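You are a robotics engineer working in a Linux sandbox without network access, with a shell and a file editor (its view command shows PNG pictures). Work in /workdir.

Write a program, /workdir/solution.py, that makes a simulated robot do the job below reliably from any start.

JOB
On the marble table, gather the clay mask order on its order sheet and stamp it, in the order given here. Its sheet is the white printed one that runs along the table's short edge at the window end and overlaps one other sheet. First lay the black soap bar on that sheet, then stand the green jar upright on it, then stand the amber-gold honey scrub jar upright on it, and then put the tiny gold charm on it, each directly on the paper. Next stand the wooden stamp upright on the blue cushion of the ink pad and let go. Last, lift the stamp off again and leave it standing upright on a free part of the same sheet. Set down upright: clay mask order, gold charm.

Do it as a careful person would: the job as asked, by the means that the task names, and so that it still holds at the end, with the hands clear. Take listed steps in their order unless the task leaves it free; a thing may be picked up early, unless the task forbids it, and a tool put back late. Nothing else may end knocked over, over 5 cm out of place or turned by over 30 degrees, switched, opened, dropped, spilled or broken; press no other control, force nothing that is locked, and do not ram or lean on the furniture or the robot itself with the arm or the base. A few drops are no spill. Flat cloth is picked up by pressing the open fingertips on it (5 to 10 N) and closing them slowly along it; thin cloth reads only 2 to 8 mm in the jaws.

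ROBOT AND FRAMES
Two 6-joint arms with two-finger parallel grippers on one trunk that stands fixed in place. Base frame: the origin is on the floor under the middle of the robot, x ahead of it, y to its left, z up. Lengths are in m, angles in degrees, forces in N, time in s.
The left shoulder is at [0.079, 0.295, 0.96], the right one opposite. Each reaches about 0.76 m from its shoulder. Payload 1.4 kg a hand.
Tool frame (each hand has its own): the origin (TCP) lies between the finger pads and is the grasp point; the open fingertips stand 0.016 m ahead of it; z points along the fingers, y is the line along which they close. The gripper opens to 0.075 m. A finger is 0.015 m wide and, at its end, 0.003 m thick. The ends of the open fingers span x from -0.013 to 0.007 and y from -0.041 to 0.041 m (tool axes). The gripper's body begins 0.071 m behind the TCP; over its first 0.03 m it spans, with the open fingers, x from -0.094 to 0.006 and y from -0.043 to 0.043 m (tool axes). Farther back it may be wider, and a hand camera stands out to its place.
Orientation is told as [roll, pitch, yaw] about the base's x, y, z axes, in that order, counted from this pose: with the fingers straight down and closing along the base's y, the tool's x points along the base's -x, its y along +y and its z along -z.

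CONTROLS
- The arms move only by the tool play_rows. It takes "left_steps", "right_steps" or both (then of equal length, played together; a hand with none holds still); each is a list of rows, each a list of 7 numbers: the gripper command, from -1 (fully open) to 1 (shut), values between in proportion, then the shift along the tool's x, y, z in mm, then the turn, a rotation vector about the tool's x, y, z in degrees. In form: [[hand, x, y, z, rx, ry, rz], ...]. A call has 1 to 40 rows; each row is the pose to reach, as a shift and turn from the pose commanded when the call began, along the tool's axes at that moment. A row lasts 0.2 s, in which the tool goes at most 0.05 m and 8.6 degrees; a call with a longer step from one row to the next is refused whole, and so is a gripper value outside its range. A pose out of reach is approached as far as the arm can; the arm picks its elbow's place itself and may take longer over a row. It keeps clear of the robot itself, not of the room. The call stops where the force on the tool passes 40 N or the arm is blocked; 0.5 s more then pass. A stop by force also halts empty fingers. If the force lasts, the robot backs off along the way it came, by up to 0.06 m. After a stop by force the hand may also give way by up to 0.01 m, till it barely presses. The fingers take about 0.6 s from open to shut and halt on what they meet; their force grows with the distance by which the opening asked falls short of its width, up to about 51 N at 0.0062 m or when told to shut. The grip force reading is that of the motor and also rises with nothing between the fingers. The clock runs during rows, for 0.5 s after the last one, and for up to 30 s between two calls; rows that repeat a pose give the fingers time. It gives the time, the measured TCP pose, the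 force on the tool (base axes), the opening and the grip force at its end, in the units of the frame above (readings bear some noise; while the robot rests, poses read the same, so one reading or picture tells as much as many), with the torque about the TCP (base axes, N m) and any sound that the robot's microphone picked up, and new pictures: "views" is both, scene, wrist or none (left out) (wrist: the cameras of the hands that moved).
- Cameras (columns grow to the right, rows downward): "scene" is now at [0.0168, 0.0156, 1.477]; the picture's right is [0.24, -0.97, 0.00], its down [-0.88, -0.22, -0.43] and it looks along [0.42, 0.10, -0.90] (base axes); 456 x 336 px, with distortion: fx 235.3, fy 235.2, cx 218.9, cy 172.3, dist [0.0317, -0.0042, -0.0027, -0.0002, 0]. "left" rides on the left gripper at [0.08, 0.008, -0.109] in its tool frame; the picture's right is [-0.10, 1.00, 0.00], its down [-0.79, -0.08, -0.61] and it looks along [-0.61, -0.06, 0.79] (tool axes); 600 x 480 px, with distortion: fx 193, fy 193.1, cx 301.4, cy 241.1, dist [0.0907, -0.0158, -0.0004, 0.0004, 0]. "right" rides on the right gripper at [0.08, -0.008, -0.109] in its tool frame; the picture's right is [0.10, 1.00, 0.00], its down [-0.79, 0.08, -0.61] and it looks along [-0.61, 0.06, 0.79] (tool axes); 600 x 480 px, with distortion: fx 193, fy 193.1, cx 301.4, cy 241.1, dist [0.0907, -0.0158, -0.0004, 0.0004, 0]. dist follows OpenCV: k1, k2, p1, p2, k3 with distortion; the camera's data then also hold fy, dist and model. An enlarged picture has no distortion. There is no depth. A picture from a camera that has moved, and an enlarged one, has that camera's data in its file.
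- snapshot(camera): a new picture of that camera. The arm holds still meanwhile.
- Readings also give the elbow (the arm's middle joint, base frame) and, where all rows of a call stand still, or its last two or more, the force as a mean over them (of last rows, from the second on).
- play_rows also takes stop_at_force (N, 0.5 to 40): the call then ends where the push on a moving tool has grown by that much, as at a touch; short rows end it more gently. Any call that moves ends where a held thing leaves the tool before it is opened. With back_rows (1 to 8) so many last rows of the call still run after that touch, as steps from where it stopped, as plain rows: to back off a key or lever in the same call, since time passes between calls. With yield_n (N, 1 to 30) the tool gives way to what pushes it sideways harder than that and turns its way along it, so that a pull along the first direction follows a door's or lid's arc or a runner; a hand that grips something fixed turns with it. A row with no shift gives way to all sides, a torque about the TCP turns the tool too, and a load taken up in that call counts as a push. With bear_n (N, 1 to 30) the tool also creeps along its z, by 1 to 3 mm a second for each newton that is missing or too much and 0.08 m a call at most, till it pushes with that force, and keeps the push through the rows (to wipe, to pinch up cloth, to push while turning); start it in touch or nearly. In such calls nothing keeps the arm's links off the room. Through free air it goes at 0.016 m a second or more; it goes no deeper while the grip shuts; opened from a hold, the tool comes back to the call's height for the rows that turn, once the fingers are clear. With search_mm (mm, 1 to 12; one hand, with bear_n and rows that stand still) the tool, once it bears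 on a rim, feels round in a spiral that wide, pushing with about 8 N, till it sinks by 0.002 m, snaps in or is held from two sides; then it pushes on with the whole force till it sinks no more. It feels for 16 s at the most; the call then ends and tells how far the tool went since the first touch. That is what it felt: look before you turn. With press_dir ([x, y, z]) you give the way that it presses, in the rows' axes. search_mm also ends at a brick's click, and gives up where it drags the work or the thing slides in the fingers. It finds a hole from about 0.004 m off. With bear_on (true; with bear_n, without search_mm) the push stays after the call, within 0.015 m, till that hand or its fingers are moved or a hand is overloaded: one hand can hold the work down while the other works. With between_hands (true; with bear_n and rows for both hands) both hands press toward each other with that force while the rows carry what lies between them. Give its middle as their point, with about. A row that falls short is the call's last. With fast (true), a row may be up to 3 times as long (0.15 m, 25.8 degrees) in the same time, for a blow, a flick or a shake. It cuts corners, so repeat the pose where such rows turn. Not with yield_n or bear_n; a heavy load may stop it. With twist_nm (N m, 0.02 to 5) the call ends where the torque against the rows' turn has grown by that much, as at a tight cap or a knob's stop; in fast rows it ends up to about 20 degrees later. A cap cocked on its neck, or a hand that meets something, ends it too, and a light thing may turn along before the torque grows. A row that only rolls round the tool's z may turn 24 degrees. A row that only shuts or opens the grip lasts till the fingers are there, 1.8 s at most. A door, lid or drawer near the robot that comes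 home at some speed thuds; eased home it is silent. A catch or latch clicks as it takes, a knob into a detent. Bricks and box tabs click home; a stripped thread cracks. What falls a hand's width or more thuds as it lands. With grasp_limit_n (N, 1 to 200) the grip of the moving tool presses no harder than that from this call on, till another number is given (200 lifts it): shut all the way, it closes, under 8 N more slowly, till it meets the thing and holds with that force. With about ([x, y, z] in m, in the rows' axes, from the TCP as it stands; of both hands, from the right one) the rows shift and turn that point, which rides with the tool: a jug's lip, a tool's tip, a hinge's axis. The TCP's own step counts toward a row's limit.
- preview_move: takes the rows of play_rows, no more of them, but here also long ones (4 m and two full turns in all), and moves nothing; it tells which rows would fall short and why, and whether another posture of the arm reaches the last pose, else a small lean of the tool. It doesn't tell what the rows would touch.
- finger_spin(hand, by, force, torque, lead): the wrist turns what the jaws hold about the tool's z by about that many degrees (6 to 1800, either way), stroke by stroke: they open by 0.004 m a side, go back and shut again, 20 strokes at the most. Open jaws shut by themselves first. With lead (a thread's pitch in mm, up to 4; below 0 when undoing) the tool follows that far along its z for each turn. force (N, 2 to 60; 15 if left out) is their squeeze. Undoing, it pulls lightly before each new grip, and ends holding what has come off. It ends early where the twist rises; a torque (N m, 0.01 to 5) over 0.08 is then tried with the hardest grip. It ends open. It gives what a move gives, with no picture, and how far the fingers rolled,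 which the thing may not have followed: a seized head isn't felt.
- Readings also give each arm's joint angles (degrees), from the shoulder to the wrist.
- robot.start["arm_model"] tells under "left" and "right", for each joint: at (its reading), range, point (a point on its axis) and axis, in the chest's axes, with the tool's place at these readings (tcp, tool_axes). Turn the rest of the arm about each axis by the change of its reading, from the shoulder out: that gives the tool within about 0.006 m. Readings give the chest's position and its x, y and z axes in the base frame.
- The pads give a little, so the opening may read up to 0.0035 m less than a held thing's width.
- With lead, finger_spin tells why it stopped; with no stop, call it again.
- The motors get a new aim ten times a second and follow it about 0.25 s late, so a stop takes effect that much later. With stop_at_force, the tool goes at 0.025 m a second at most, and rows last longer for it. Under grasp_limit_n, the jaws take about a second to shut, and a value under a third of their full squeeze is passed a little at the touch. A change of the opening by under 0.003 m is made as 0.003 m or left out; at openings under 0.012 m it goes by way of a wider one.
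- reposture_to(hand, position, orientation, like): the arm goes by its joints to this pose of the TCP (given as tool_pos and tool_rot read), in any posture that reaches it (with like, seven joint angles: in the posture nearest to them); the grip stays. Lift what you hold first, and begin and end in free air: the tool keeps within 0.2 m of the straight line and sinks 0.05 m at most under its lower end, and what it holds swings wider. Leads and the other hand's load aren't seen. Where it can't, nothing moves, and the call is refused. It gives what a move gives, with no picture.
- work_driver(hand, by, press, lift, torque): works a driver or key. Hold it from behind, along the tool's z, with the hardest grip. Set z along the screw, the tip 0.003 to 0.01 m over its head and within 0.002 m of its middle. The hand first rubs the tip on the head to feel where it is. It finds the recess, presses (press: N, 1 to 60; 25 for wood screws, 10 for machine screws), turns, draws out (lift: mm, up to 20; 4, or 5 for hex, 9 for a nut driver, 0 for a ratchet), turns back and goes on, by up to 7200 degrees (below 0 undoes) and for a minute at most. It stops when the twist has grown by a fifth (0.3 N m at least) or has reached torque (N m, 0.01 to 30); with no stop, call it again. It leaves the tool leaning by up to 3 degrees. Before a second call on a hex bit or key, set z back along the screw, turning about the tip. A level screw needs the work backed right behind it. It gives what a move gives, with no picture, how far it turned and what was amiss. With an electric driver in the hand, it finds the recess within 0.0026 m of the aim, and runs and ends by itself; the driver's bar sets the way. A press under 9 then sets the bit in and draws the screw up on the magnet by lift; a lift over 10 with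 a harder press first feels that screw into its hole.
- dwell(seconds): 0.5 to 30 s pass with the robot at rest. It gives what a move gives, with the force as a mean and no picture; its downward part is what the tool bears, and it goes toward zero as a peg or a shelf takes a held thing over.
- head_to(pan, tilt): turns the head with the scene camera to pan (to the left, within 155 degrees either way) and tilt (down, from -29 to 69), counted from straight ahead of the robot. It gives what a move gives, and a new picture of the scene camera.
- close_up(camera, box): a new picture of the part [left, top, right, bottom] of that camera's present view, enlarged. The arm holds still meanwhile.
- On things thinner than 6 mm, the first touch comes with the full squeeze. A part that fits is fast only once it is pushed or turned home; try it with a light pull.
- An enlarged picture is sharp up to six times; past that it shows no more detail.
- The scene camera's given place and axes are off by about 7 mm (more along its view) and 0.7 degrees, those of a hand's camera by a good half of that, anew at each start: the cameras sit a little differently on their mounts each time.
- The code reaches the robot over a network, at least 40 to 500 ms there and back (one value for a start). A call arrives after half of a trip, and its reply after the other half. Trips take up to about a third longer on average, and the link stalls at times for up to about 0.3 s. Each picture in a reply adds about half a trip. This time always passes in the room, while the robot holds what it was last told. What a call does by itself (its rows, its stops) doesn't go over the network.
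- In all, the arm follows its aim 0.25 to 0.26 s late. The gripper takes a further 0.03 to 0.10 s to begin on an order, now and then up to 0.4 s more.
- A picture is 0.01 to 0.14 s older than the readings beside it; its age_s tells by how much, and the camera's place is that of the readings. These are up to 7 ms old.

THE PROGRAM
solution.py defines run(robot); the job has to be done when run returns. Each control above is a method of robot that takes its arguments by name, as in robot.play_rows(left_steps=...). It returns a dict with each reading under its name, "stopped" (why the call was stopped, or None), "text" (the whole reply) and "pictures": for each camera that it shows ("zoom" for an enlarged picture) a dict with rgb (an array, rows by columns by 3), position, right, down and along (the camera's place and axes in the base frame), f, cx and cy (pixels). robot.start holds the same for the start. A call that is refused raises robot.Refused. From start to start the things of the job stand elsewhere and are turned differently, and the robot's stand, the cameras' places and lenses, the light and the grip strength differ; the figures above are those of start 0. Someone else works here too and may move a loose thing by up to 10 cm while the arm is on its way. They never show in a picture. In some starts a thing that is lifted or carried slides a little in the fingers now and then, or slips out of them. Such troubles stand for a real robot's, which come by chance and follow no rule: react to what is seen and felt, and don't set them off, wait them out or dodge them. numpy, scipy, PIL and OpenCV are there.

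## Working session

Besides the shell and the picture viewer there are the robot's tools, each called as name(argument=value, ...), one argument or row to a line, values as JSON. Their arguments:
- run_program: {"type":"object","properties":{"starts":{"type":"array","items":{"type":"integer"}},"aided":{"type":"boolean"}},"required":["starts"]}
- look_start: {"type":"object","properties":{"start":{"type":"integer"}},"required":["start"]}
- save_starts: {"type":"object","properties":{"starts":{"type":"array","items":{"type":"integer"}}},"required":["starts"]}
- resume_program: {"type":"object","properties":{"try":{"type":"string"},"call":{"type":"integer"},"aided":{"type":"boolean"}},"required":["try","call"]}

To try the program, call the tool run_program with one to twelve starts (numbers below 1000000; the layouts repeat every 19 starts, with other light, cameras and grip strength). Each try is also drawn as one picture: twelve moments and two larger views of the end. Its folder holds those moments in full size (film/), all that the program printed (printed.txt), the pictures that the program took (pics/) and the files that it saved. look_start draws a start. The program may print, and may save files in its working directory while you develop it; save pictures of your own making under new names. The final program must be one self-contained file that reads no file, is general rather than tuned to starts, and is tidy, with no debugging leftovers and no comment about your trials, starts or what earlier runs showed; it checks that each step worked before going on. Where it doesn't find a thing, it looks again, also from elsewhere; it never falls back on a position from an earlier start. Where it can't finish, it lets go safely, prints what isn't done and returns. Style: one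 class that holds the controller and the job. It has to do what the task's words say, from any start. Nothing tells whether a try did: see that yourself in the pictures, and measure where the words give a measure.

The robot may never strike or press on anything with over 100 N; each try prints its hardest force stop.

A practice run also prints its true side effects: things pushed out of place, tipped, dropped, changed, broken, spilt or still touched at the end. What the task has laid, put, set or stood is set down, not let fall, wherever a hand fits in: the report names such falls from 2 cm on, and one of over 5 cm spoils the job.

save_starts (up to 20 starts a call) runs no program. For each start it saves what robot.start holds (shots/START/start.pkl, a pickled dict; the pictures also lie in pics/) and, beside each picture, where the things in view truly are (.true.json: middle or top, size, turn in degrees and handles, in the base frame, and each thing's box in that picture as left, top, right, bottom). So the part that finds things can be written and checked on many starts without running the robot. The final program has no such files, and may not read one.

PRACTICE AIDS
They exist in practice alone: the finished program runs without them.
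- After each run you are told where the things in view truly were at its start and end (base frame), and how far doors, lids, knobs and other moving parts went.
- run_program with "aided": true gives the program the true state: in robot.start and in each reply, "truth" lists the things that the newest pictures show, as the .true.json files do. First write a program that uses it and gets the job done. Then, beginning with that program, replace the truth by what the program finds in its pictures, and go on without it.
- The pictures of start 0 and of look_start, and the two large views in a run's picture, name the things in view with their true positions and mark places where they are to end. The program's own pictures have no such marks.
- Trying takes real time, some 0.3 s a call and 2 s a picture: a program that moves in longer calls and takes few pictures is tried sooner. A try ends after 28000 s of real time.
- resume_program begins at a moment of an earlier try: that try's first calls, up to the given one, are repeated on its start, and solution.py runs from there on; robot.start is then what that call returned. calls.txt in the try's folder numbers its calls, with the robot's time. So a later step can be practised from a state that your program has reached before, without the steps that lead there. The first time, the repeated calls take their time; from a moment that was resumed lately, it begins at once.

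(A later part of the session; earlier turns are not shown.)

View /workdir/v/scene1.png

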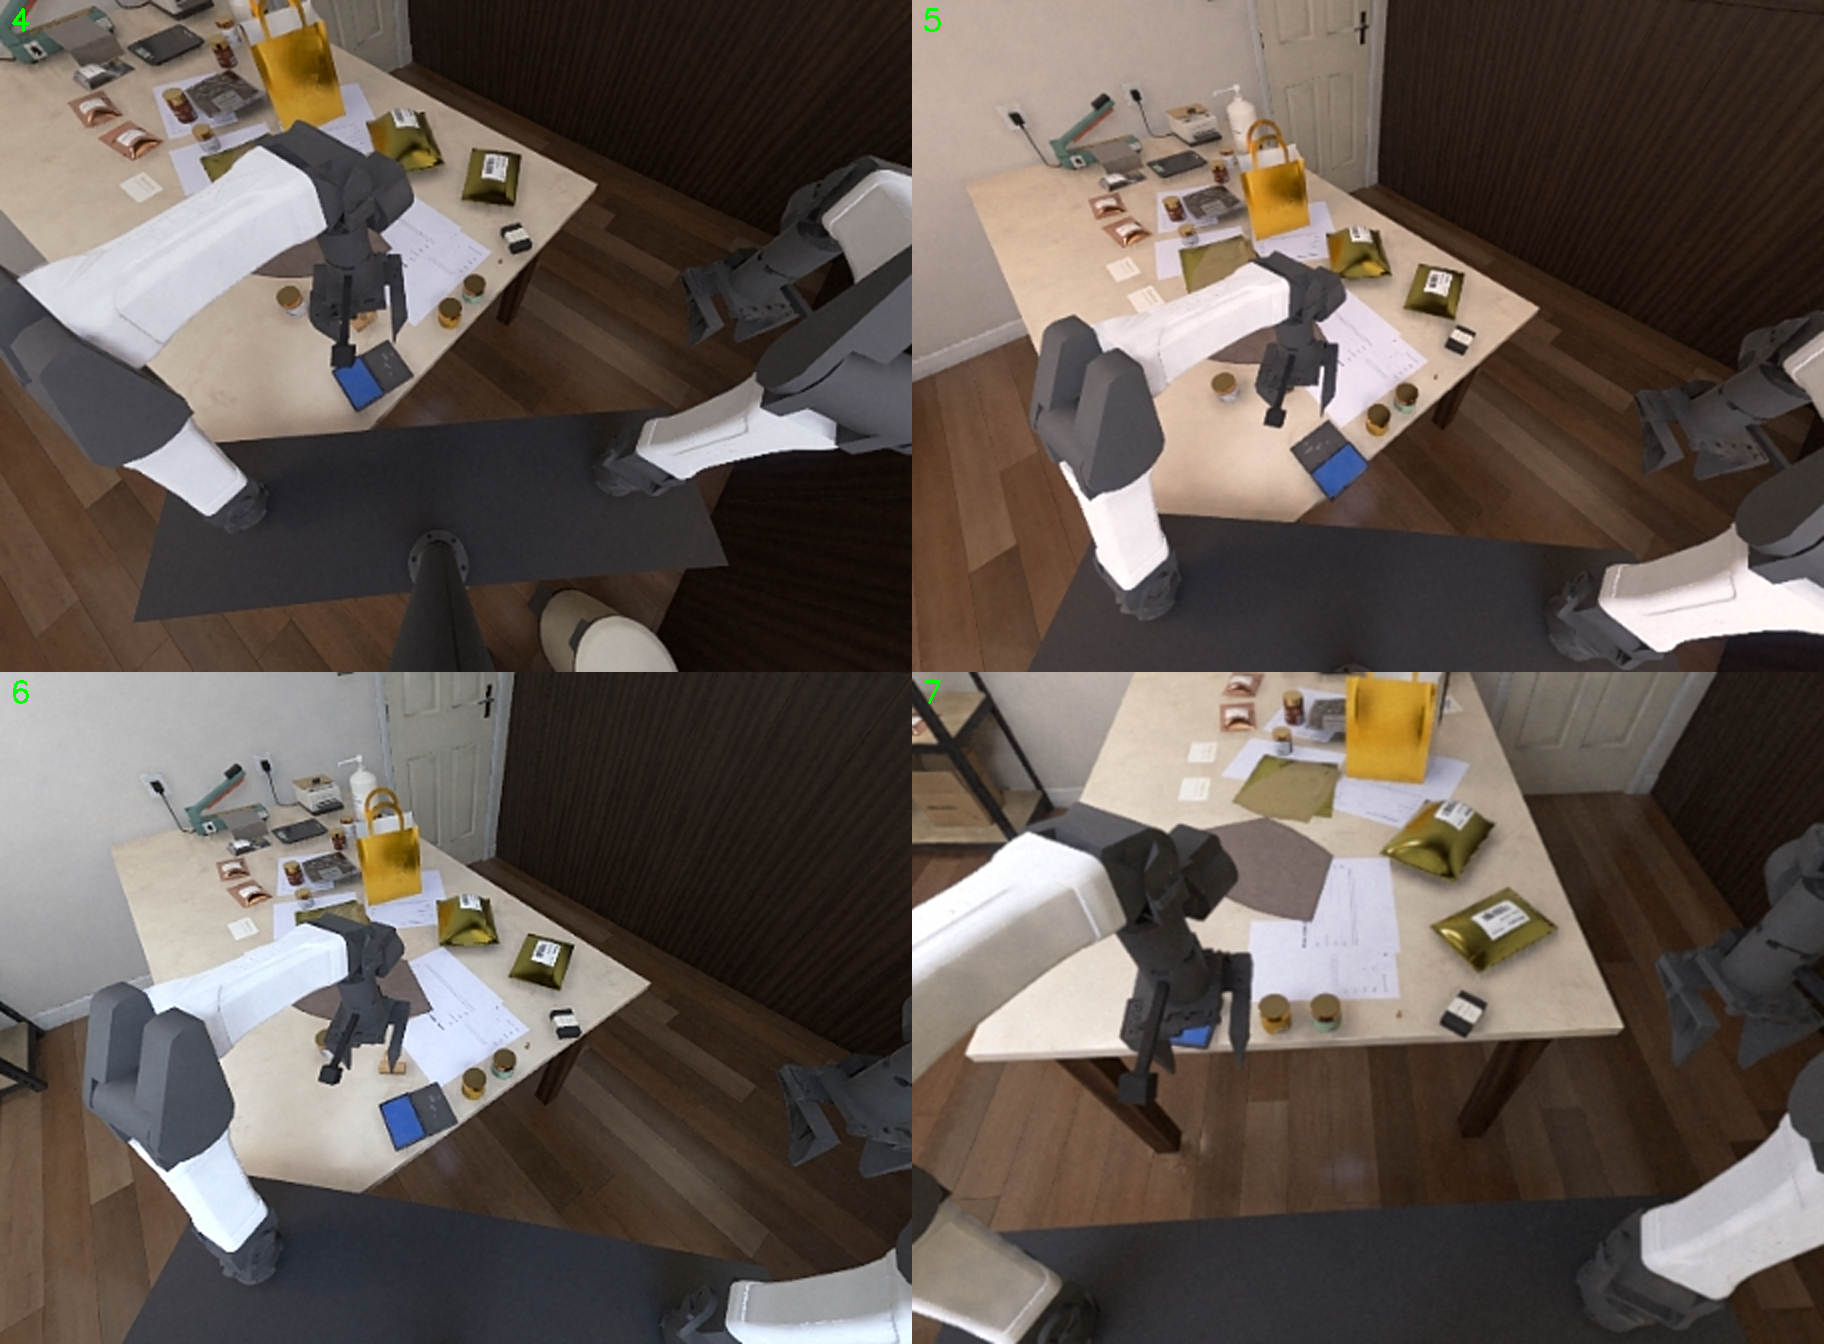

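```bash
cd /workdir; python3 -c "
import json,pickle
for s in range(13,20):
    d=pickle.load(open(f'shots/{s}/start.pkl','rb'))
    print('START',s,d['head pan, tilt'],d['left_tool_pos'],d['right_tool_pos'],d['chest position'])
    seen={}
    for c in ['scene','left','right']:
        for t in json.load(open(f'shots/{s}/pics/000_{c}.true.json'))['things']:
            seen[(t['name'],str(t.get('centre',t.get('top'))))]=t
    for (n,_),t in sorted(seen.items()):
        if n in ('jar lid','placemat','cream jar'):continue
        print('   ',n,t.get('centre',t.get('top')),t.get('yaw',''),t.get('corners','') if 'clay' in n else '')
for s in range(20):
    d=pickle.load(open(f'shots/{s}/start.pkl','rb'))
    print(s,[(c,p['f'],p['cx'],p['cy'],p['rgb'].shape[:2],round(float(p['dist'][0]),3)) for c,p in d['pictures'].items()])
print([t for t in json.load(open(f'shots/2/pics/000_scene.true.json'))['things'] if 'charm' in t['name']])
"
```

```text
START 13 [1.0, 52.6] [0.3242, 0.0902, 0.9695] [0.2529, -0.476, 0.9985] [0.0001, -0.0, 0.9602]
    bath salts order sheet [0.715, 0.09, 0.76]  
    clay mask jar [0.46, -0.092, 0.784] -135.0 
    clay mask order sheet [0.563, 0.021, 0.76]  [[0.591, -0.159, 0.76], [0.742, -0.013, 0.76], [0.536, 0.201, 0.76], [0.385, 0.055, 0.76]]
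    ink pad [0.292, 0.109, 0.768] 50.0 
    ink pad [0.32, 0.086, 0.774] 50.0 
    rubber stamp [0.432, 0.158, 0.798] -120.0 
    scrub jar [0.396, -0.028, 0.786] -135.0 
    small gold charm [0.542, -0.151, 0.769] 60.0 
    soap bar [0.638, -0.256, 0.772] -93.0 
START 14 [6.5, 59.2] [0.3079, 0.1264, 0.9696] [0.2503, -0.4782, 0.9675] [0.0, 0.0, 0.9601]
    clay mask jar [0.495, -0.127, 0.784] -135.0 
    clay mask order sheet [0.599, -0.014, 0.76]  [[0.626, -0.194, 0.76], [0.777, -0.048, 0.76], [0.571, 0.165, 0.76], [0.42, 0.02, 0.76]]
    ink pad [0.244, 0.153, 0.774] -105.0 
    ink pad [0.279, 0.144, 0.768] -105.0 
    rubber stamp [0.416, 0.25, 0.798] 125.0 
    scrub jar [0.431, -0.064, 0.786] -135.0 
    soap bar [0.69, -0.312, 0.772] 134.0 
START 15 [14.1, 49.7] [0.3091, 0.124, 0.9695] [0.3421, -0.1962, 0.9692] [0.0001, -0.0002, 0.9601]
    clay mask jar [0.53, -0.092, 0.784] -135.0 
    clay mask order sheet [0.634, 0.021, 0.76]  [[0.662, -0.159, 0.76], [0.813, -0.013, 0.76], [0.607, 0.201, 0.76], [0.455, 0.055, 0.76]]
    ink pad [0.343, 0.102, 0.774] -9.0 
    ink pad [0.349, 0.138, 0.768] -9.0 
    rubber stamp [0.448, 0.248, 0.798] -1.0 
    scrub jar [0.467, -0.028, 0.786] -135.0 
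    small gold charm [0.614, -0.201, 0.769] 81.0 
    soap bar [0.692, -0.232, 0.772] -114.0 
START 16 [-5.1, 55.5] [0.3008, 0.1429, 0.9692] [0.2683, -0.4594, 0.9673] [0.0001, 0.0, 0.9601]
    clay mask jar [0.495, -0.056, 0.784] -135.0 
    clay mask order sheet [0.599, 0.056, 0.76]  [[0.626, -0.123, 0.76], [0.777, 0.022, 0.76], [0.571, 0.236, 0.76], [0.42, 0.09, 0.76]]
    ink pad [0.343, 0.278, 0.774] -177.0 
    ink pad [0.345, 0.242, 0.768] -177.0 
    rubber stamp [0.438, 0.149, 0.798] -132.0 
    scrub jar [0.431, 0.007, 0.786] -135.0 
    soap bar [0.66, -0.23, 0.772] -27.0 
START 17 [16.6, 60.8] [0.3033, 0.1405, 0.9691] [0.2763, -0.44, 0.9658] [-0.0001, 0.0001, 0.96]
    clay mask jar [0.46, -0.021, 0.784] -135.0 
    clay mask order sheet [0.563, 0.092, 0.76]  [[0.591, -0.088, 0.76], [0.742, 0.058, 0.76], [0.536, 0.271, 0.76], [0.385, 0.126, 0.76]]
    ink pad [0.283, 0.21, 0.774] -46.0 
    ink pad [0.309, 0.235, 0.768] -46.0 
    rubber stamp [0.403, 0.303, 0.798] -22.0 
    scrub jar [0.396, 0.042, 0.786] -135.0 
    small gold charm [0.525, -0.098, 0.769] 46.0 
    soap bar [0.671, -0.217, 0.772] 64.0 
START 18 [20.7, 50.6] [0.3065, 0.1332, 0.969] [0.2759, -0.4428, 0.9671] [-0.0001, 0.0, 0.9599]
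    clay mask jar [0.51, 0.01, 0.784] 180.0 
    clay mask order sheet [0.663, 0.016, 0.76]  [[0.555, -0.13, 0.76], [0.765, -0.134, 0.76], [0.771, 0.163, 0.76], [0.561, 0.167, 0.76]]
    ink pad [0.5, 0.292, 0.774] -89.0 
    ink pad [0.536, 0.293, 0.768] -89.0 
    rubber stamp [0.661, 0.315, 0.798] 21.0 
    scrub jar [0.51, 0.1, 0.786] 180.0 
    small gold charm [0.546, -0.103, 0.769] -133.0 
    soap bar [0.528, -0.204, 0.772] -104.0 
START 19 [12.7, 67.7] [0.3007, 0.1422, 0.9694] [0.2772, -0.4441, 0.9904] [-0.0002, 0.0001, 0.96]
    clay mask jar [0.46, -0.021, 0.784] -135.0 
    clay mask order sheet [0.563, 0.092, 0.76]  [[0.591, -0.088, 0.76], [0.742, 0.058, 0.76], [0.536, 0.271, 0.76], [0.385, 0.126, 0.76]]
    ink pad [0.318, 0.158, 0.768] 53.0 
    ink pad [0.347, 0.137, 0.774] 53.0 
    rubber stamp [0.45, 0.252, 0.798] -35.0 
    scrub jar [0.396, 0.042, 0.786] -135.0 
    small gold charm [0.663, -0.045, 0.769] -175.0 
    soap bar [0.608, -0.16, 0.772] -173.0 
0 [('scene', 235.3, 218.9, 172.3, (336, 456), 0.032), ('right', 193.0, 301.4, 241.1, (480, 600), 0.091), ('left', 193.0, 301.4, 241.1, (480, 600), 0.091)]
1 [('scene', 232.6, 218.9, 172.3, (336, 456), 0.032), ('right', 193.0, 301.4, 241.1, (480, 600), 0.091), ('left', 193.0, 301.4, 241.1, (480, 600), 0.091)]
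2 [('scene', 224.7, 218.9, 172.3, (336, 456), 0.032), ('right', 193.0, 301.4, 241.1, (480, 600), 0.091), ('left', 193.0, 301.4, 241.1, (480, 600), 0.091)]
3 [('scene', 207.7, 218.9, 172.3, (336, 456), 0.032), ('right', 193.0, 301.4, 241.1, (480, 600), 0.091), ('left', 193.0, 301.4, 241.1, (480, 600), 0.091)]
4 [('scene', 171.9, 218.9, 172.3, (336, 456), 0.032), ('right', 193.0, 301.4, 241.1, (480, 600), 0.091), ('left', 193.0, 301.4, 241.1, (480, 600), 0.091)]
5 [('scene', 174.7, 218.9, 172.3, (336, 456), 0.032), ('right', 193.0, 301.4, 241.1, (480, 600), 0.091), ('left', 193.0, 301.4, 241.1, (480, 600), 0.091)]
6 [('scene', 175.1, 218.9, 172.3, (336, 456), 0.032), ('right', 193.0, 301.4, 241.1, (480, 600), 0.091), ('left', 193.0, 301.4, 241.1, (480, 600), 0.091)]
7 [('scene', 233.3, 218.9, 172.3, (336, 456), 0.032), ('right', 193.0, 301.4, 241.1, (480, 600), 0.091), ('left', 193.0, 301.4, 241.1, (480, 600), 0.091)]
8 [('scene', 186.1, 218.9, 172.3, (336, 456), 0.032), ('right', 193.0, 301.4, 241.1, (480, 600), 0.091), ('left', 193.0, 301.4, 241.1, (480, 600), 0.091)]
9 [('scene', 211.4, 218.9, 172.3, (336, 456), 0.032), ('right', 193.0, 301.4, 241.1, (480, 600), 0.091), ('left', 193.0, 301.4, 241.1, (480, 600), 0.091)]
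10 [('scene', 226.3, 218.9, 172.3, (336, 456), 0.032), ('right', 193.0, 301.4, 241.1, (480, 600), 0.091), ('left', 193.0, 301.4, 241.1, (480, 600), 0.091)]
11 [('scene', 201.2, 218.9, 172.3, (336, 456), 0.032), ('right', 193.0, 301.4, 241.1, (480, 600), 0.091), ('left', 193.0, 301.4, 241.1, (480, 600), 0.091)]
12 [('scene', 236.5, 218.9, 172.3, (336, 456), 0.032), ('right', 193.0, 301.4, 241.1, (480, 600), 0.091), ('left', 193.0, 301.4, 241.1, (480, 600), 0.091)]
13 [('scene', 210.9, 218.9, 172.3, (336, 456), 0.032), ('right', 193.0, 301.4, 241.1, (480, 600), 0.091), ('left', 193.0, 301.4, 241.1, (480, 600), 0.091)]
14 [('scene', 234.6, 218.9, 172.3, (336, 456), 0.032), ('right', 193.0, 301.4, 241.1, (480, 600), 0.091), ('left', 193.0, 301.4, 241.1, (480, 600), 0.091)]
15 [('scene', 188.5, 218.9, 172.3, (336, 456), 0.032), ('right', 193.0, 301.4, 241.1, (480, 600), 0.091), ('left', 193.0, 301.4, 241.1, (480, 600), 0.091)]
16 [('scene', 196.5, 218.9, 172.3, (336, 456), 0.032), ('right', 193.0, 301.4, 241.1, (480, 600), 0.091), ('left', 193.0, 301.4, 241.1, (480, 600), 0.091)]
17 [('scene', 202.2, 218.9, 172.3, (336, 456), 0.032), ('right', 193.0, 301.4, 241.1, (480, 600), 0.091), ('left', 193.0, 301.4, 241.1, (480, 600), 0.091)]
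18 [('scene', 184.8, 218.9, 172.3, (336, 456), 0.032), ('right', 193.0, 301.4, 241.1, (480, 600), 0.091), ('left', 193.0, 301.4, 241.1, (480, 600), 0.091)]
19 [('scene', 179.9, 218.9, 172.3, (336, 456), 0.032), ('right', 193.0, 301.4, 241.1, (480, 600), 0.091), ('left', 193.0, 301.4, 241.1, (480, 600), 0.091)]
[{'name': 'small gold charm', 'centre': [0.573, -0.12, 0.769], 'size': [0.011, 0.011, 0.019], 'yaw': 159.0, 'tilt': 0, 'foot_top_z': [0.76, 0.779]}]
```

```bash
cd /workdir; mkdir -p dev; cat > dev/kin0.py <<'EOF'
import pickle,numpy as np
from scipy.spatial.transform import Rotation as Rot
np.set_printoptions(precision=4,suppress=True,linewidth=160)
for s in (0,1,7):
  d=pickle.load(open(f'shots/{s}/start.pkl','rb'))
  for side in ('left','right'):
    m=d['arm_model'][side]
    P=np.array(m['point']);A=np.array(m['axis']);at=np.array(m['at'])
    tcp=np.array(m['tcp']);T=np.array(m['tool_axes'])
    # bring to a zero pose
    q0=np.array([0,0,0,0,0,90,0.])
    R=np.eye(3);t=np.zeros(3);pts=[];axs=[]
    for i in range(7):
        if i==2: continue
        pts.append(R@P[i]+t);a=A[i]/np.linalg.norm(A[i]);axs.append(R@a)
        Ri=Rot.from_rotvec(a*np.radians(q0[i]-at[i])).as_matrix()
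        t=R@(P[i]-Ri@P[i])+t;R=R@Ri
    print(s,side);
    if s==0: print(np.hstack([pts,axs]))
    print(R@tcp+t); print((R@T.T).T.ravel())
EOF
python3 dev/kin0.py
cat > dev/camerr.py <<'EOF'
import pickle,json,numpy as np,cv2
np.set_printoptions(precision=1,suppress=True,linewidth=160)
def proj(p,X):
    R=np.array([p['right'],p['down'],p['along']]);c=(np.atleast_2d(X)-p['position'])@R.T
    x=c[:,0]/c[:,2];y=c[:,1]/c[:,2];r2=x*x+y*y;k=p['dist'];s=1+k[0]*r2+k[1]*r2*r2
    return np.c_[p['f']*x*s+p['cx'],p['fy']*y*s+p['cy']]
for s in range(20):
    d=pickle.load(open(f'shots/{s}/start.pkl','rb'))
    out=[]
    for c in ('scene','left','right'):
        e=[]
        for t in json.load(open(f'shots/{s}/pics/000_{c}.true.json'))['things']:
            if t['name']=='jar lid':
                b=t['box'];e.append(np.array([(b[0]+b[2])/2,(b[1]+b[3])/2])-proj(d['pictures'][c],t['centre'])[0])
        out.append(np.median(e,0) if e else None)
    print(s,out)
EOF
python3 dev/camerr.py
```

```text
0 left
[[ 0.06    0.3    -0.0409  0.      0.     -1.    ]
 [ 0.08    0.3    -0.      0.0001  1.      0.    ]
 [ 0.08    0.3     0.264   0.0001  1.      0.    ]
 [ 0.02    0.3     0.509   0.0001  1.     -0.    ]
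 [-0.0195  0.3     0.583  -1.      0.0001 -0.    ]
 [ 0.02    0.3     0.6183  0.0001 -0.     -1.    ]]
[0.064  0.3    0.7493]
[ 1.     -0.0002  0.0001  0.0002  1.     -0.     -0.0001  0.      1.    ]
0 right
[[ 0.06   -0.3    -0.0409  0.      0.      1.    ]
 [ 0.08   -0.2999 -0.     -0.0001  1.      0.    ]
 [ 0.0801 -0.3     0.264  -0.0001  1.     -0.    ]
 [ 0.02   -0.3     0.5089 -0.0001  1.      0.    ]
 [-0.0195 -0.3     0.583   1.      0.0001 -0.    ]
 [ 0.02   -0.3     0.6182  0.0001  0.      1.    ]]
[ 0.064  -0.3     0.7492]
[ 1.      0.0001 -0.     -0.0001  1.     -0.      0.0001  0.      1.    ]
1 left
[0.064  0.3    0.7491]
[ 1.      0.0001  0.0001 -0.0002  1.      0.     -0.     -0.      1.    ]
1 right
[ 0.0639 -0.3     0.7493]
[ 1.      0.0001  0.     -0.0001  1.     -0.     -0.      0.      1.    ]
7 left
[0.064  0.2999 0.7493]
[ 1.      0.0001 -0.     -0.0001  1.      0.0001  0.     -0.0001  1.    ]
7 right
[ 0.0639 -0.3     0.7494]
[ 1.     -0.0002  0.      0.0002  1.     -0.     -0.      0.      1.    ]Traceback (most recent call last):
  File "/workdir/dev/camerr.py", line 14, in <module>
    b=t['box'];e.append(np.array([(b[0]+b[2])/2,(b[1]+b[3])/2])-proj(d['pictures'][c],t['centre'])[0])
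      ~^^^^^^^
KeyError: 'box'
```

```bash
cd /workdir; sed -i "s/if t\['name'\]=='jar lid':/if t['name']=='jar lid' and 'box' in t:/" dev/camerr.py; python3 dev/camerr.py
cat > solution.py <<'EOF'
import numpy as np, pickle
from scipy.spatial.transform import Rotation as Rot
R0=np.diag([-1.,1,-1])
def rot(rpy): return Rot.from_euler('xyz',rpy,degrees=True).as_matrix()@R0
def project(p,X):
    R=np.array([p['right'],p['down'],p['along']]);c=(np.atleast_2d(X)-p['position'])@R.T
    x=c[:,0]/c[:,2];y=c[:,1]/c[:,2];r2=x*x+y*y;k=p['dist'];s=1+k[0]*r2+k[1]*r2*r2
    return np.c_[p['f']*x*s+p['cx'],p['fy']*y*s+p['cy']]
def run(robot):
    log=[]
    def show(r):
        print({k:v for k,v in r.items() if k.startswith('right') or k in('clock','stopped')})
    r=robot.head_to(pan=-25,tilt=50); print(r['text']); sc=r['pictures']['scene']
    r=robot.reposture_to(hand='left',position=[0.2,0.6,1.05],orientation=[0,0,60]); print(r['text'])
    for pos,rpy,g in [([0.35,-0.25,1.05],[0,0,0],-1),([0.35,-0.25,1.05],[0,0,60],-1),([0.35,-0.25,1.05],[0,0,-60],-1),([0.45,-0.2,1.15],[0,-60,0],-1),([0.45,-0.2,1.15],[0,-90,20],-1),([0.45,-0.2,1.15],[0,-90,20],1),([0.35,-0.1,1.15],[80,0,0],1),([0.35,-0.1,1.15],[80,0,90],1),([0.35,-0.1,1.15],[80,0,90],-1),([0.35,-0.1,1.15],[80,0,-90],-1)]:
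        try:
            r=robot.reposture_to(hand='right',position=pos,orientation=rpy)
        except robot.Refused as e:
            print('refused',pos,rpy,e);continue
        r=robot.play_rows(right_steps=[[g,0,0,0,0,0,0]]*3,views='wrist');show(r)
        T=rot(r['right_tool_rot']);c=np.array(r['right_tool_pos'])+T@[0,0,-0.07]
        u=project(sc,c)[0];w=0.13*sc['f']/np.linalg.norm(c-sc['position'])
        z=robot.close_up(camera='scene',box=[int(max(0,u[0]-w)),int(max(0,u[1]-w)),int(min(456,u[0]+w)),int(min(336,u[1]+w))])
        print({k:(v if k!='rgb' else v.shape) for k,v in z['pictures']['zoom'].items()})
        log.append((r,z))
    print(z['text'])
    print(robot.preview_move(right_steps=[[-1,0,0,500,0,0,0]]))
    pickle.dump(log,open('log.pkl','wb'))
EOF
```

```text
0 [array([-2.6, -0.6]), array([12.1,  5.9]), array([-27.3,   6.5])]
1 [array([ 2.2, -0.2]), array([-9. , -5.3]), array([-26. ,  -5.4])]
2 [array([ 2.7, -3. ]), array([-12.5,  -2.1]), array([ -0. , -10.3])]
3 [array([-1.7, -1.6]), array([-15.5,  -4.6]), array([-9.4, -3.8])]
4 [array([-0.1, -0.8]), array([-16.9,  -2.2]), array([-6.5,  1. ])]
5 [array([1.2, 1.7]), array([-16.3,   4.9]), array([-12.9, -13.4])]
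6 [array([2.8, 2.3]), array([-2.2, -6.2]), array([-0.6,  1.4])]
7 [array([-2.4, -1.4]), array([ 2.2, -3.7]), array([-12.4,  -2.5])]
8 [array([-0.4,  0.3]), array([-15.5,  -1.1]), array([  9.7, -16. ])]
9 [array([-0.3, -2.6]), array([ 1.8, -7.3]), array([-10.7,   7.1])]
10 [array([-2.9,  0.1]), array([-7.4,  4.3]), array([  3.4, -17.6])]
11 [array([-1.6, -1.8]), array([-6. , -0.6]), array([-38.4,  -1.5])]
12 [array([-2. , -0.9]), array([ -4.1, -10.6]), array([-2.4,  2.8])]
13 [array([-0.4,  1.5]), array([-10.8,   6.3]), array([-28.4,  -7.3])]
14 [array([0.7, 2.4]), array([-8.7,  7.4]), array([19.6, -6. ])]
15 [array([-0.5,  0.3]), array([ 0.8, -9.6]), array([5.7, 0.7])]
16 [array([ 2. , -2.9]), array([-17.2,  -1.1]), array([18.4,  6.1])]
17 [array([1., 3.]), array([ 8. , -3.9]), array([-11.8,  -4.6])]
18 [array([0.4, 0.7]), array([ 4.4, -4.4]), array([-14. ,   2.8])]
19 [array([-0.2,  0.6]), array([11. , -3.2]), array([-20.7,   7.4])]
```

run_program(
  starts=[0],
  aided=true,
)

```text
start 0: the program crashed; ended at 2 s after 2 calls; force stops 0; side effects: none; picture: runs/003_start0/film.png
truly, at the start (base frame, m): soap bar middle [0.608, -0.16, 0.772], turned -173.0 degrees; clay mask order sheet middle [0.563, 0.092, 0.76], its own corners [[0.536, 0.271, 0.76], [0.385, 0.126, 0.76], [0.591, -0.088, 0.76], [0.742, 0.058, 0.76]], 100% lying open; clay mask jar middle [0.46, -0.021, 0.784], turned -135.0 degrees; scrub jar middle [0.396, 0.042, 0.786], turned -135.0 degrees; rubber stamp middle [0.45, 0.252, 0.798], turned -35.0 degrees; ink pad top [0.347, 0.137, 0.774], turned 53.0 degrees; ink pad middle [0.318, 0.158, 0.768], turned 53.0 degrees; jar lid middle [0.396, 0.042, 0.809], turned -135.0 degrees; jar lid middle [0.456, 0.407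, 0.807], turned -120.0 degrees; cream jar middle [0.456, 0.407, 0.785], turned -120.0 degrees; jar lid middle [0.46, -0.021, 0.805], turned -135.0 degrees; bath salts order sheet middle [0.715, 0.16, 0.76], its own corners [[0.68, -0.018, 0.76], [0.894, 0.188, 0.76], [0.749, 0.339, 0.76], [0.535, 0.133, 0.76]], 100% lying open; placemat middle [0.692, 0.399, 0.762], its own corners [[0.608, 0.622, 0.762], [0.544, 0.395, 0.762], [0.62, 0.173, 0.763], [0.817, 0.394, 0.762]], 100% lying open
truly, at the end (base frame, m): soap bar middle [0.608, -0.16, 0.772], turned -173.0 degrees; clay mask order sheet middle [0.563, 0.092, 0.76], its own corners [[0.536, 0.271, 0.76], [0.385, 0.126, 0.76], [0.591, -0.088, 0.76], [0.742, 0.058, 0.76]], 100% lying open; clay mask jar middle [0.46, -0.021, 0.784], turned -135.0 degrees; scrub jar middle [0.396, 0.042, 0.786], turned -135.0 degrees; rubber stamp middle [0.45, 0.252, 0.798], turned -35.0 degrees; ink pad top [0.347, 0.137, 0.774], turned 53.0 degrees; ink pad middle [0.318, 0.158, 0.768], turned 53.0 degrees; jar lid middle [0.396, 0.042, 0.809], turned -135.0 degrees; jar lid middle [0.456, 0.407, 0.807], turned -120.0 degrees; cream jar middle [0.456, 0.407, 0.785], turned -120.0 degrees; jar lid middle [0.46, -0.021, 0.805], turned -135.0 degrees; bath salts order sheet middle [0.715, 0.16, 0.76], its own corners [[0.68, -0.018, 0.76], [0.894, 0.188, 0.76], [0.749, 0.339, 0.76], [0.535, 0.133, 0.76]], 100% lying open; placemat middle [0.692, 0.399, 0.762], its own corners [[0.608, 0.622, 0.762], [0.544, 0.395, 0.762], [0.62, 0.173, 0.763], [0.817, 0.394, 0.762]], 100% lying open
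clock: 1.6
left_tool_pos: [0.3331, 0.2141, 0.9689]
left_tool_rot: [0.4, -0.3, 0.0]
left_force: [0.3, -0.1, 0.4]
left_wrist_torque: [0.0, -0.03, -0.03]
left_opening: 0.075
left_grip_force: 0.0
left_joint angles: [15.4, 12.2, 0.0, 93.5, 74.1, 90.5, 15.4]
left_elbow: [0.133, 0.28, 1.218]
right_tool_pos: [0.2765, -0.4419, 0.9882]
right_tool_rot: [-0.6, 0.1, 0.1]
right_force: [0.0, -0.2, 0.0]
right_wrist_torque: [0.01, 0.04, 0.03]
right_opening: 0.075
right_grip_force: 0.0
right_joint angles: [-28.2, 5.1, 0.0, 97.4, 77.3, 90.6, -28.3]
right_elbow: [0.0979, -0.3212, 1.2228]
chest position: [-0.0001, 0.0001, 0.96]
chest axes: [[1.0, 0.0, 0.0], [0.0, 1.0, 0.0], [0.0, 0.0, 1.0]]
head pan, tilt: [-25.0, 50.0]
Traceback (most recent call last):
  File "solution.py", line 14, in run
    r=robot.reposture_to(hand='left',position=[0.2,0.6,1.05],orientation=[0,0,60]); print(r['text'])
Refused: it found no way there; nothing moved
```

```bash
cd /workdir; cat > dev/base.py <<'EOF'
import numpy as np, pickle, cv2
from scipy.spatial.transform import Rotation as Rot
R0=np.diag([-1.,1,-1])
def rot(rpy): return Rot.from_euler('xyz',rpy,degrees=True).as_matrix()@R0
def rpy(R): return Rot.from_matrix(R@R0).as_euler('xyz',degrees=True)
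def Rx(a): c,s=np.cos(a),np.sin(a); return np.array([[1,0,0],[0,c,-s],[0,s,c]])
def Ry(a): c,s=np.cos(a),np.sin(a); return np.array([[c,0,s],[0,1,0],[-s,0,c]])
def Rz(a): c,s=np.cos(a),np.sin(a); return np.array([[c,-s,0],[s,c,0],[0,0,1]])
def lean(phi,theta,incl=0): return Rz(np.radians(phi))@Rx(np.radians(incl))@Ry(-np.radians(theta))@R0
def project(p,X):
    R=np.array([p['right'],p['down'],p['along']]);c=(np.atleast_2d(X)-p['position'])@R.T
    x=c[:,0]/c[:,2];y=c[:,1]/c[:,2];r2=x*x+y*y;k=p.get('dist',np.zeros(5));s=1+k[0]*r2+k[1]*r2*r2
    xd=x*s+2*k[2]*x*y+k[3]*(r2+2*x*x);yd=y*s+k[2]*(r2+2*y*y)+2*k[3]*x*y
    return np.c_[p['f']*xd+p['cx'],p.get('fy',p['f'])*yd+p['cy']]
BASE={'left':np.array([0.06,0.3,0.96]),'right':np.array([0.06,-0.3,0.96])}
def fk(side,q):
    "q: heading, shoulder, elbow, pitch, side, roll (rad, right-handed)"
    R=Rz(q[0]);p=BASE[side]+R@[0.02,0,0]
    R=R@Ry(q[1]);p=p+R@[0,0,0.264]
    R=R@Ry(q[2]);p=p+R@[-0.06,0,0.245]
    R=R@Ry(q[3]);p=p+R@[0,0,0.074]
    R=R@Rx(q[4])@Rz(q[5]);return p+R@[0.044,0,0.1663],R
def readq(side,r):
    a=np.radians(r[side+'_joint angles']);s=-1 if side=='left' else 1
    return np.array([s*a[0],a[1],a[3],a[4],s*(a[5]-np.pi/2),s*a[6]])
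L1,L2=0.264,np.hypot(0.06,0.245);EOFF=np.arctan2(0.06,0.245)
def ik(side,p,R):
    W=p-R@[0.044,0,0.1663]-BASE[side];h=np.arctan2(W[1],W[0]);M=Rz(-h)@R
    psi=np.arctan2(M[0,2],M[2,2])%(2*np.pi);a=-np.arcsin(np.clip(M[1,2],-1,1));b=np.arctan2(M[1,0],M[1,1])
    x=np.hypot(W[0],W[1])-0.02-0.074*np.sin(psi);z=W[2]-0.074*np.cos(psi);d=np.hypot(x,z)
    e=np.arccos(np.clip((d*d-L1*L1-L2*L2)/(2*L1*L2),-1,1))
    s=np.arctan2(x,z)-np.arctan2(L2*np.sin(e),L1+L2*np.cos(e))
    return np.array([h,s,e+EOFF,psi-s-e-EOFF,a,b]),L1+L2-d
class Arm:
    def __init__(s,robot,side):
        s.robot=robot;s.side=side;s.r=robot.start
        s.p=np.array(s.r[side+'_tool_pos']);s.R=rot(s.r[side+'_tool_rot']);s.g=-1
    def read(s): return np.array(s.r[s.side+'_tool_pos']),rot(s.r[s.side+'_tool_rot'])
    def rows(s,poses,g=None,**kw):
        if g is not None: s.g=g
        for i in range(0,len(poses),40):
            ch=poses[i:i+40]
            rows=[[s.g,*(s.R.T@(p-s.p)*1000),*Rot.from_matrix(s.R.T@R).as_rotvec(degrees=True)] for p,R in ch]
            s.r=s.robot.play_rows(**{s.side+'_steps':[[float(v) for v in r] for r in rows]},**kw)
            s.p,s.R=ch[-1]
            if s.r['stopped']: print('STOP',s.r['stopped']);break
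        return s.r
    def joint(s,p,R,g=None,**kw):
        p=np.array(p,float);a=ik(s.side,s.p,s.R)[0];b,m=ik(s.side,p,R)
        assert m>0,(m,np.degrees(b))
        n=2
        while True:
            P=[fk(s.side,a+(b-a)*t) for t in np.linspace(0,1,n+1)]
            if all(np.linalg.norm(u[0]-v[0])<0.04 and Rot.from_matrix(u[1].T@v[1]).magnitude()<np.radians(7.5) for u,v in zip(P,P[1:])):break
            n+=1
        return s.rows(P[1:]+P[-1:],g,**kw)
    def line(s,p,R=None,g=None,step=0.03,hold=1,**kw):
        p=np.array(p,float);R=s.R if R is None else R
        rv=Rot.from_matrix(s.R.T@R).as_rotvec();n=int(max(np.linalg.norm(p-s.p)/step,np.linalg.norm(rv)/np.radians(7)))+1
        P=[(s.p+(p-s.p)*t,s.R@Rot.from_rotvec(rv*t).as_matrix()) for t in np.linspace(0,1,n+1)[1:]]
        return s.rows(P+P[-1:]*hold,g,**kw)
def show(r,side):
    print(r['clock'],r['stopped'],*[r[side+'_'+k] for k in('tool_pos','tool_rot','force','opening','grip_force','joint angles')])
def zoom(robot,sc,c,size,cam='scene'):
    u=project(sc,c)[0];w=size*sc['f']/np.linalg.norm(np.array(c)-sc['position']);H,W=sc['rgb'].shape[:2]
    return robot.close_up(camera=cam,box=[int(max(0,u[0]-w)),int(max(0,u[1]-w)),int(min(W,u[0]+w)),int(min(H,u[1]+w))])
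EOF
python3 - <<'EOF'
import sys;sys.path.insert(0,'dev')
from base import *
np.set_printoptions(precision=4,suppress=True)
d=pickle.load(open('shots/1/start.pkl','rb'))
for s in BASE:
    q=readq(s,d);p,R=fk(s,q);print(p,d[s+'_tool_pos'],rpy(R),d[s+'_tool_rot'],np.degrees(ik(s,p,R)[0]-q))
for th in range(0,70,5):
    r=0.3
    while ik('right',np.array([0.06+r,-0.3,0.775]),lean(0,th))[1]>0:r+=0.001
    print(th,round(r,3),round(0.109*np.cos(np.radians(th))-0.08*np.sin(np.radians(th)),3))
EOF
cat > dev/e1.py <<'EOF'
def run(robot):
    log=[]
    r=robot.head_to(pan=-20,tilt=45); sc=r['pictures']['scene']
    L=Arm(robot,'left');A=Arm(robot,'right')
    show(L.joint([0.15,0.6,1.0],lean(70,0)),'left')
    for q,g in [([15,20,90,70,0,0],-1),([15,20,90,70,0,90],-1),([15,20,90,70,0,-90],-1),([20,0,100,0,0,0],-1),([20,0,100,0,0,90],-1),([20,0,100,0,0,90],1),([10,10,110,0,-80,0],1),([10,10,110,0,-80,90],1),([10,10,110,0,-80,90],-1),([10,10,110,0,-80,-90],-1)]:
        p,R=fk('right',np.radians(q))
        try: r=A.joint(p,R,g,views='wrist')
        except robot.Refused as e:
            print('refused',q,e);continue
        show(r,'right')
        p,T=A.read()
        z=zoom(robot,sc,p+T@[0,0,-0.07],0.13)
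        log.append((r,z))
    print({k:(v if k!='rgb' else v.shape) for k,v in z['pictures']['zoom'].items()})
    print(z['text'])
    print(robot.preview_move(right_steps=[[-1,0,0,500,0,0,0]]))
    pickle.dump(log,open('log.pkl','wb'))
EOF
cat dev/base.py dev/e1.py > solution.py
```

```text
[0.3051 0.1323 1.0093] [0.3052, 0.1322, 1.0095] [-0.583  -0.0129 -0.2012] [-0.6, 0.0, -0.2] [ 0. -0.  0. -0. -0.  0.]
[ 0.258  -0.4715  1.0248] [0.2577, -0.4716, 1.0249] [-0.6637  0.0972 -0.1021] [-0.7, 0.1, -0.1] [ 0. -0.  0. -0.  0.  0.]
0 0.49 0.109
5 0.511 0.102
10 0.532 0.093
15 0.553 0.085
20 0.575 0.075
25 0.596 0.065
30 0.617 0.054
35 0.637 0.043
40 0.657 0.032
45 0.675 0.021
50 0.693 0.009
55 0.708 -0.003
60 0.722 -0.015
65 0.734 -0.026
```

run_program(
  starts=[0],
  aided=true,
)

```text
start 0: the program ran to its end; ended at 44 s after 23 calls; force stops 0; side effects: none; picture: runs/004_start0/film.png
truly, at the start (base frame, m): soap bar middle [0.608, -0.16, 0.772], turned -173.0 degrees; clay mask order sheet middle [0.563, 0.092, 0.76], its own corners [[0.536, 0.271, 0.76], [0.385, 0.126, 0.76], [0.591, -0.088, 0.76], [0.742, 0.058, 0.76]], 100% lying open; clay mask jar middle [0.46, -0.021, 0.784], turned -135.0 degrees; scrub jar middle [0.396, 0.042, 0.786], turned -135.0 degrees; rubber stamp middle [0.45, 0.252, 0.798], turned -35.0 degrees; ink pad top [0.347, 0.137, 0.774], turned 53.0 degrees; ink pad middle [0.318, 0.158, 0.768], turned 53.0 degrees; jar lid middle [0.396, 0.042, 0.809], turned -135.0 degrees; jar lid middle [0.456, 0.407, 0.807], turned -120.0 degrees; cream jar middle [0.456, 0.407, 0.785], turned -120.0 degrees; jar lid middle [0.46, -0.021, 0.805], turned -135.0 degrees; bath salts order sheet middle [0.715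, 0.16, 0.76], its own corners [[0.68, -0.018, 0.76], [0.894, 0.188, 0.76], [0.749, 0.339, 0.76], [0.535, 0.133, 0.76]], 100% lying open; placemat middle [0.692, 0.399, 0.762], its own corners [[0.608, 0.622, 0.762], [0.544, 0.395, 0.762], [0.62, 0.173, 0.763], [0.817, 0.394, 0.762]], 100% lying open
truly, at the end (base frame, m): soap bar middle [0.608, -0.16, 0.772], turned -173.0 degrees; clay mask order sheet middle [0.563, 0.092, 0.76], its own corners [[0.536, 0.271, 0.76], [0.385, 0.126, 0.76], [0.591, -0.088, 0.76], [0.742, 0.058, 0.76]], 100% lying open; clay mask jar middle [0.46, -0.021, 0.784], turned -135.0 degrees; scrub jar middle [0.396, 0.042, 0.786], turned -135.0 degrees; small gold charm middle [0.663, -0.045, 0.769], turned -175.0 degrees; rubber stamp middle [0.45, 0.252, 0.798], turned -35.0 degrees; ink pad top [0.347, 0.137, 0.774], turned 53.0 degrees; jar lid middle [0.46, -0.021, 0.805], turned -135.0 degrees; jar lid middle [0.396, 0.042, 0.809], turned -135.0 degrees; ink pad middle [0.318, 0.158, 0.768], turned 53.0 degrees; jar lid middle [0.456, 0.407, 0.807], turned -120.0 degrees; cream jar middle [0.456, 0.407, 0.785], turned -120.0 degrees
.5, 10.1, -90.2]
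{'position': array([ 0.0359, -0.0297,  1.5032]), 'right': array([-0.3405, -0.9402,  0.    ]), 'down': array([-0.6649,  0.2408, -0.7071]), 'along': array([ 0.6648, -0.2408, -0.7071]), 'f': 779.1, 'cx': 281.8, 'cy': 182.4, 'age_s': 0.027, 'rgb': (334, 456, 3)}
3.31 times; it has an f, cx and cy of its own
{'stopped': None, 'text': 'right hand would fall short: row 1 (row 1: the arm is stretched; short by 0.085 m and 0.0 degrees; no clear posture reaches the last pose from here)', 'right hand would fall short': 'row 1 (row 1: the arm is stretched; short by 0.085 m and 0.0 degrees; no clear posture reaches the last pose from here)', 'truth': [{'name': 'soap bar', 'centre': [0.608, -0.16, 0.772], 'size': [0.08, 0.055, 0.024], 'yaw': -173.0, 'tilt': 0, 'foot_top_z': [0.76, 0.784]}, {'name': 'clay mask order sheet', 'centre': [0.563, 0.092, 0.76], 'corners': [[0.591, -0.088, 0.76], [0.742, 0.058, 0.76], [0.536, 0.271, 0.76], [0.385, 0.126, 0.76]], 'top_z': 0.76, 'own_corners': [[0.536, 0.271, 0.76], [0.385, 0.126, 0.76], [0.591, -0.088, 0.76], [0.742, 0.058, 0.76]], 'lies_open': 1.0}, {'name': 'clay mask jar', 'centre': [0.46, -0.021, 0.784], 'size': [0.048, 0.048, 0.049], 'yaw': -135.0, 'tilt': 0, 'foot_top_z': [0.76, 0.809]}, {'name': 'scrub jar', 'centre': [0.396, 0.042, 0.786], 'size': [0.048, 0.048, 0.053], 'yaw': -135.0, 'tilt': 0, 'foot_top_z': [0.76, 0.813]}, {'name': 'small gold charm', 'centre': [0.663, -0.045, 0.769], 'size': [0.011, 0.011, 0.019], 'yaw': -175.0, 'tilt': 0, 'foot_top_z': [0.76, 0.779]}, {'name': 'rubber stamp', 'centre': [0.45, 0.252, 0.798], 'size': [0.062, 0.029, 0.077], 'yaw': -35.0, 'tilt': 0, 'foot_top_z': [0.76, 0.837]}, {'name': 'ink pad', 'top': [0.347, 0.137, 0.774], 'size': [0.096, 0.058], 'yaw': 53.0}, {'name': 'jar lid', 'centre': [0.46,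 -0.021, 0.805], 'size': [0.053, 0.053, 0.014], 'yaw': -135.0, 'tilt': 0, 'foot_top_z': [0.797, 0.812]}, {'name': 'jar lid', 'centre': [0.396, 0.042, 0.809], 'size': [0.053, 0.053, 0.014], 'yaw': -135.0, 'tilt': 0, 'foot_top_z': [0.801, 0.816]}, {'name': 'ink pad', 'centre': [0.318, 0.158, 0.768], 'size': [0.11, 0.144, 0.016], 'yaw': 53.0, 'tilt': 0, 'foot_top_z': [0.76, 0.776]}, {'name': 'jar lid', 'centre': [0.456, 0.407, 0.807], 'size': [0.053, 0.053, 0.014], 'yaw': -120.0, 'tilt': 0, 'foot_top_z': [0.799, 0.814]}, {'name': 'cream jar', 'centre': [0.456, 0.407, 0.785], 'size': [0.048, 0.048, 0.051], 'yaw': -120.0, 'tilt': 0, 'foot_top_z': [0.76, 0.811]}], 'pictures': {}}
```

```bash
cd /workdir; ls runs/004_start0 runs/004_start0/pics runs/004_start0/film | tr '\n' ' '; head -12 runs/004_start0/printed.txt | cut -c1-220; head -5 runs/004_start0/calls.txt | cut -c1-200
cat > dev/mont.py <<'EOF'
import sys,cv2,numpy as np
def mont(ims,cols,out,scale=1,labels=None):
    ims=[cv2.imread(i) if isinstance(i,str) else i for i in ims]
    ims=[cv2.resize(i,None,fx=scale,fy=scale,interpolation=cv2.INTER_CUBIC if scale>1 else cv2.INTER_AREA) for i in ims]
    h=max(i.shape[0] for i in ims);w=max(i.shape[1] for i in ims)
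    rows=(len(ims)+cols-1)//cols;M=np.zeros((rows*h,cols*w,3),np.uint8)
    for k,i in enumerate(ims):
        y,x=k//cols*h,k%cols*w;M[y:y+i.shape[0],x:x+i.shape[1]]=i
        cv2.putText(M,str(labels[k] if labels else k),(x+4,y+16),0,0.5,(0,255,0),1)
    cv2.imwrite(out,M)
if __name__=='__main__':
    fs=sys.argv[4:];mont(fs,int(sys.argv[2]),sys.argv[1],float(sys.argv[3]),[f.split('/')[-1][:-4] for f in fs])
EOF
python3 dev/mont.py v/a.png 4 1 runs/004_start0/pics/*zoom*.png
```

```text
runs/004_start0: calls.txt film film.png log.pkl pics printed.txt solution.py  runs/004_start0/film: 00_0s.png 01_1s.png 02_1s.png 03_7s.png 04_17s.png 05_25s.png 06_25s.png 07_32s.png 08_38s.png 09_44s.png 10_44s.png 11_44s.png  runs/004_start0/pics: 000_left.json 000_left.png 000_right.json 000_right.png 000_scene.json 000_scene.png 001_scene.json 001_scene.png 003_right.json 003_right.png 005_zoom.json 005_zoom.png 006_right.json 006_right.png 007_zoom.json 007_zoom.png 008_right.json 008_right.png 010_zoom.json 010_zoom.png 011_right.json 011_right.png 012_zoom.json 012_zoom.png 013_right.json 013_right.png 015_zoom.json 015_zoom.png 016_right.json 016_right.png 017_zoom.json 017_zoom.png 018_right.json 018_right.png 020_zoom.json 020_zoom.png 021_right.json 021_right.png 022_zoom.json 022_zoom.png 023_right.json 023_right.png 025_zoom.json 025_zoom.png 026_right.json 026_right.png 028_zoom.json 028_zoom.png 5.0 None [0.1491, 0.6011, 1.0003] [0.3, -0.4, 70.5] [-0.8, -3.9, -2.5] 0.075 0.1 [-73.0, 19.0, 0.0, 77.7, 82.9, 90.3, -2.5]
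7.3 None [0.3629, -0.2182, 0.9409] [0.3, 0.1, 15.2] [-7.3, -2.1, -3.0] 0.075 0.0 [15.0, 19.4, 0.0, 90.7, 70.0, 89.7, -0.2]
11.1 None [0.397, -0.1639, 0.94] [0.2, 0.1, -74.9] [1.3, 1.0, 0.1] 0.075 0.1 [15.0, 19.8, 0.0, 90.3, 69.7, 89.9, 89.9]
17.3 None [0.4208, -0.2497, 0.9405] [-0.3, 0.1, 104.7] [1.6, 0.9, 0.8] 0.075 0.1 [14.9, 19.9, 0.0, 90.1, 69.7, 90.1, -89.8]
21.7 None [0.5325, -0.1309, 1.15] [-1.0, -79.0, 20.8] [3.6, 0.7, 1.8] 0.075 0.0 [19.7, 0.6, 0.0, 99.8, 0.6, 89.9, -0.2]
25.5 None [0.5243, -0.0851, 1.1949] [79.5, -0.3, -70.0] [3.0, 0.1, -0.2] 0.075 0.0 [19.9, 0.4, 0.0, 99.9, 0.2, 90.0, 89.7]
27.4 None [0.5247, -0.085, 1.1958] [79.7, -0.2, -70.1] [2.8, -0.1, 1.2] 0.0 36.8 [19.9, 0.4, 0.0, 100.0, 0.0, 90.0, 89.8]
31.8 None [0.3996, -0.0726, 1.0621] [79.7, -60.4, 10.2] [-3.6, 0.5, -0.6] 0.0 37.0 [10.2, 9.5, 0.0, 110.1, 0.0, 10.3, 0.0]
35.6 None [0.3822, -0.0684, 1.1178] [84.1, 29.4, -1.4] [-3.8, 1.7, -0.7] 0.0 36.8 [10.1, 9.9, 0.0, 110.2, 1.0, 10.0, 88.9]
37.5 None [0.3822, -0.0684, 1.119] [84.0, 29.6, -1.4] [-3.4, 1.9, -0.3] 0.075 0.1 [10.1, 9.9, 0.0, 109.7, 2.1, 10.0, 88.4]
43.7 None [0.4596, -0.0704, 1.0749] [-84.1, -29.8, 178.5] [-3.2, 1.4, -2.0] 0.075 0.1 [10.1, 9.9, 0.0, 110.2, 0.5, 10.1, -90.2]
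{'position': array([ 0.0359, -0.0297,  1.5032]), 'right': array([-0.3405, -0.9402,  0.    ]), 'down': array([-0.6649,  0.2408, -0.7071]), 'along': array([ 0.6648, -0.2408, -0.7071]), 'f': 779.1, 'cx': 281.8, 'cy': 182.4,
1 1.5 s head_to
2 5.0 s play_rows
3 7.3 s play_rows
4 7.6 s close_up
5 11.1 s play_rows
```

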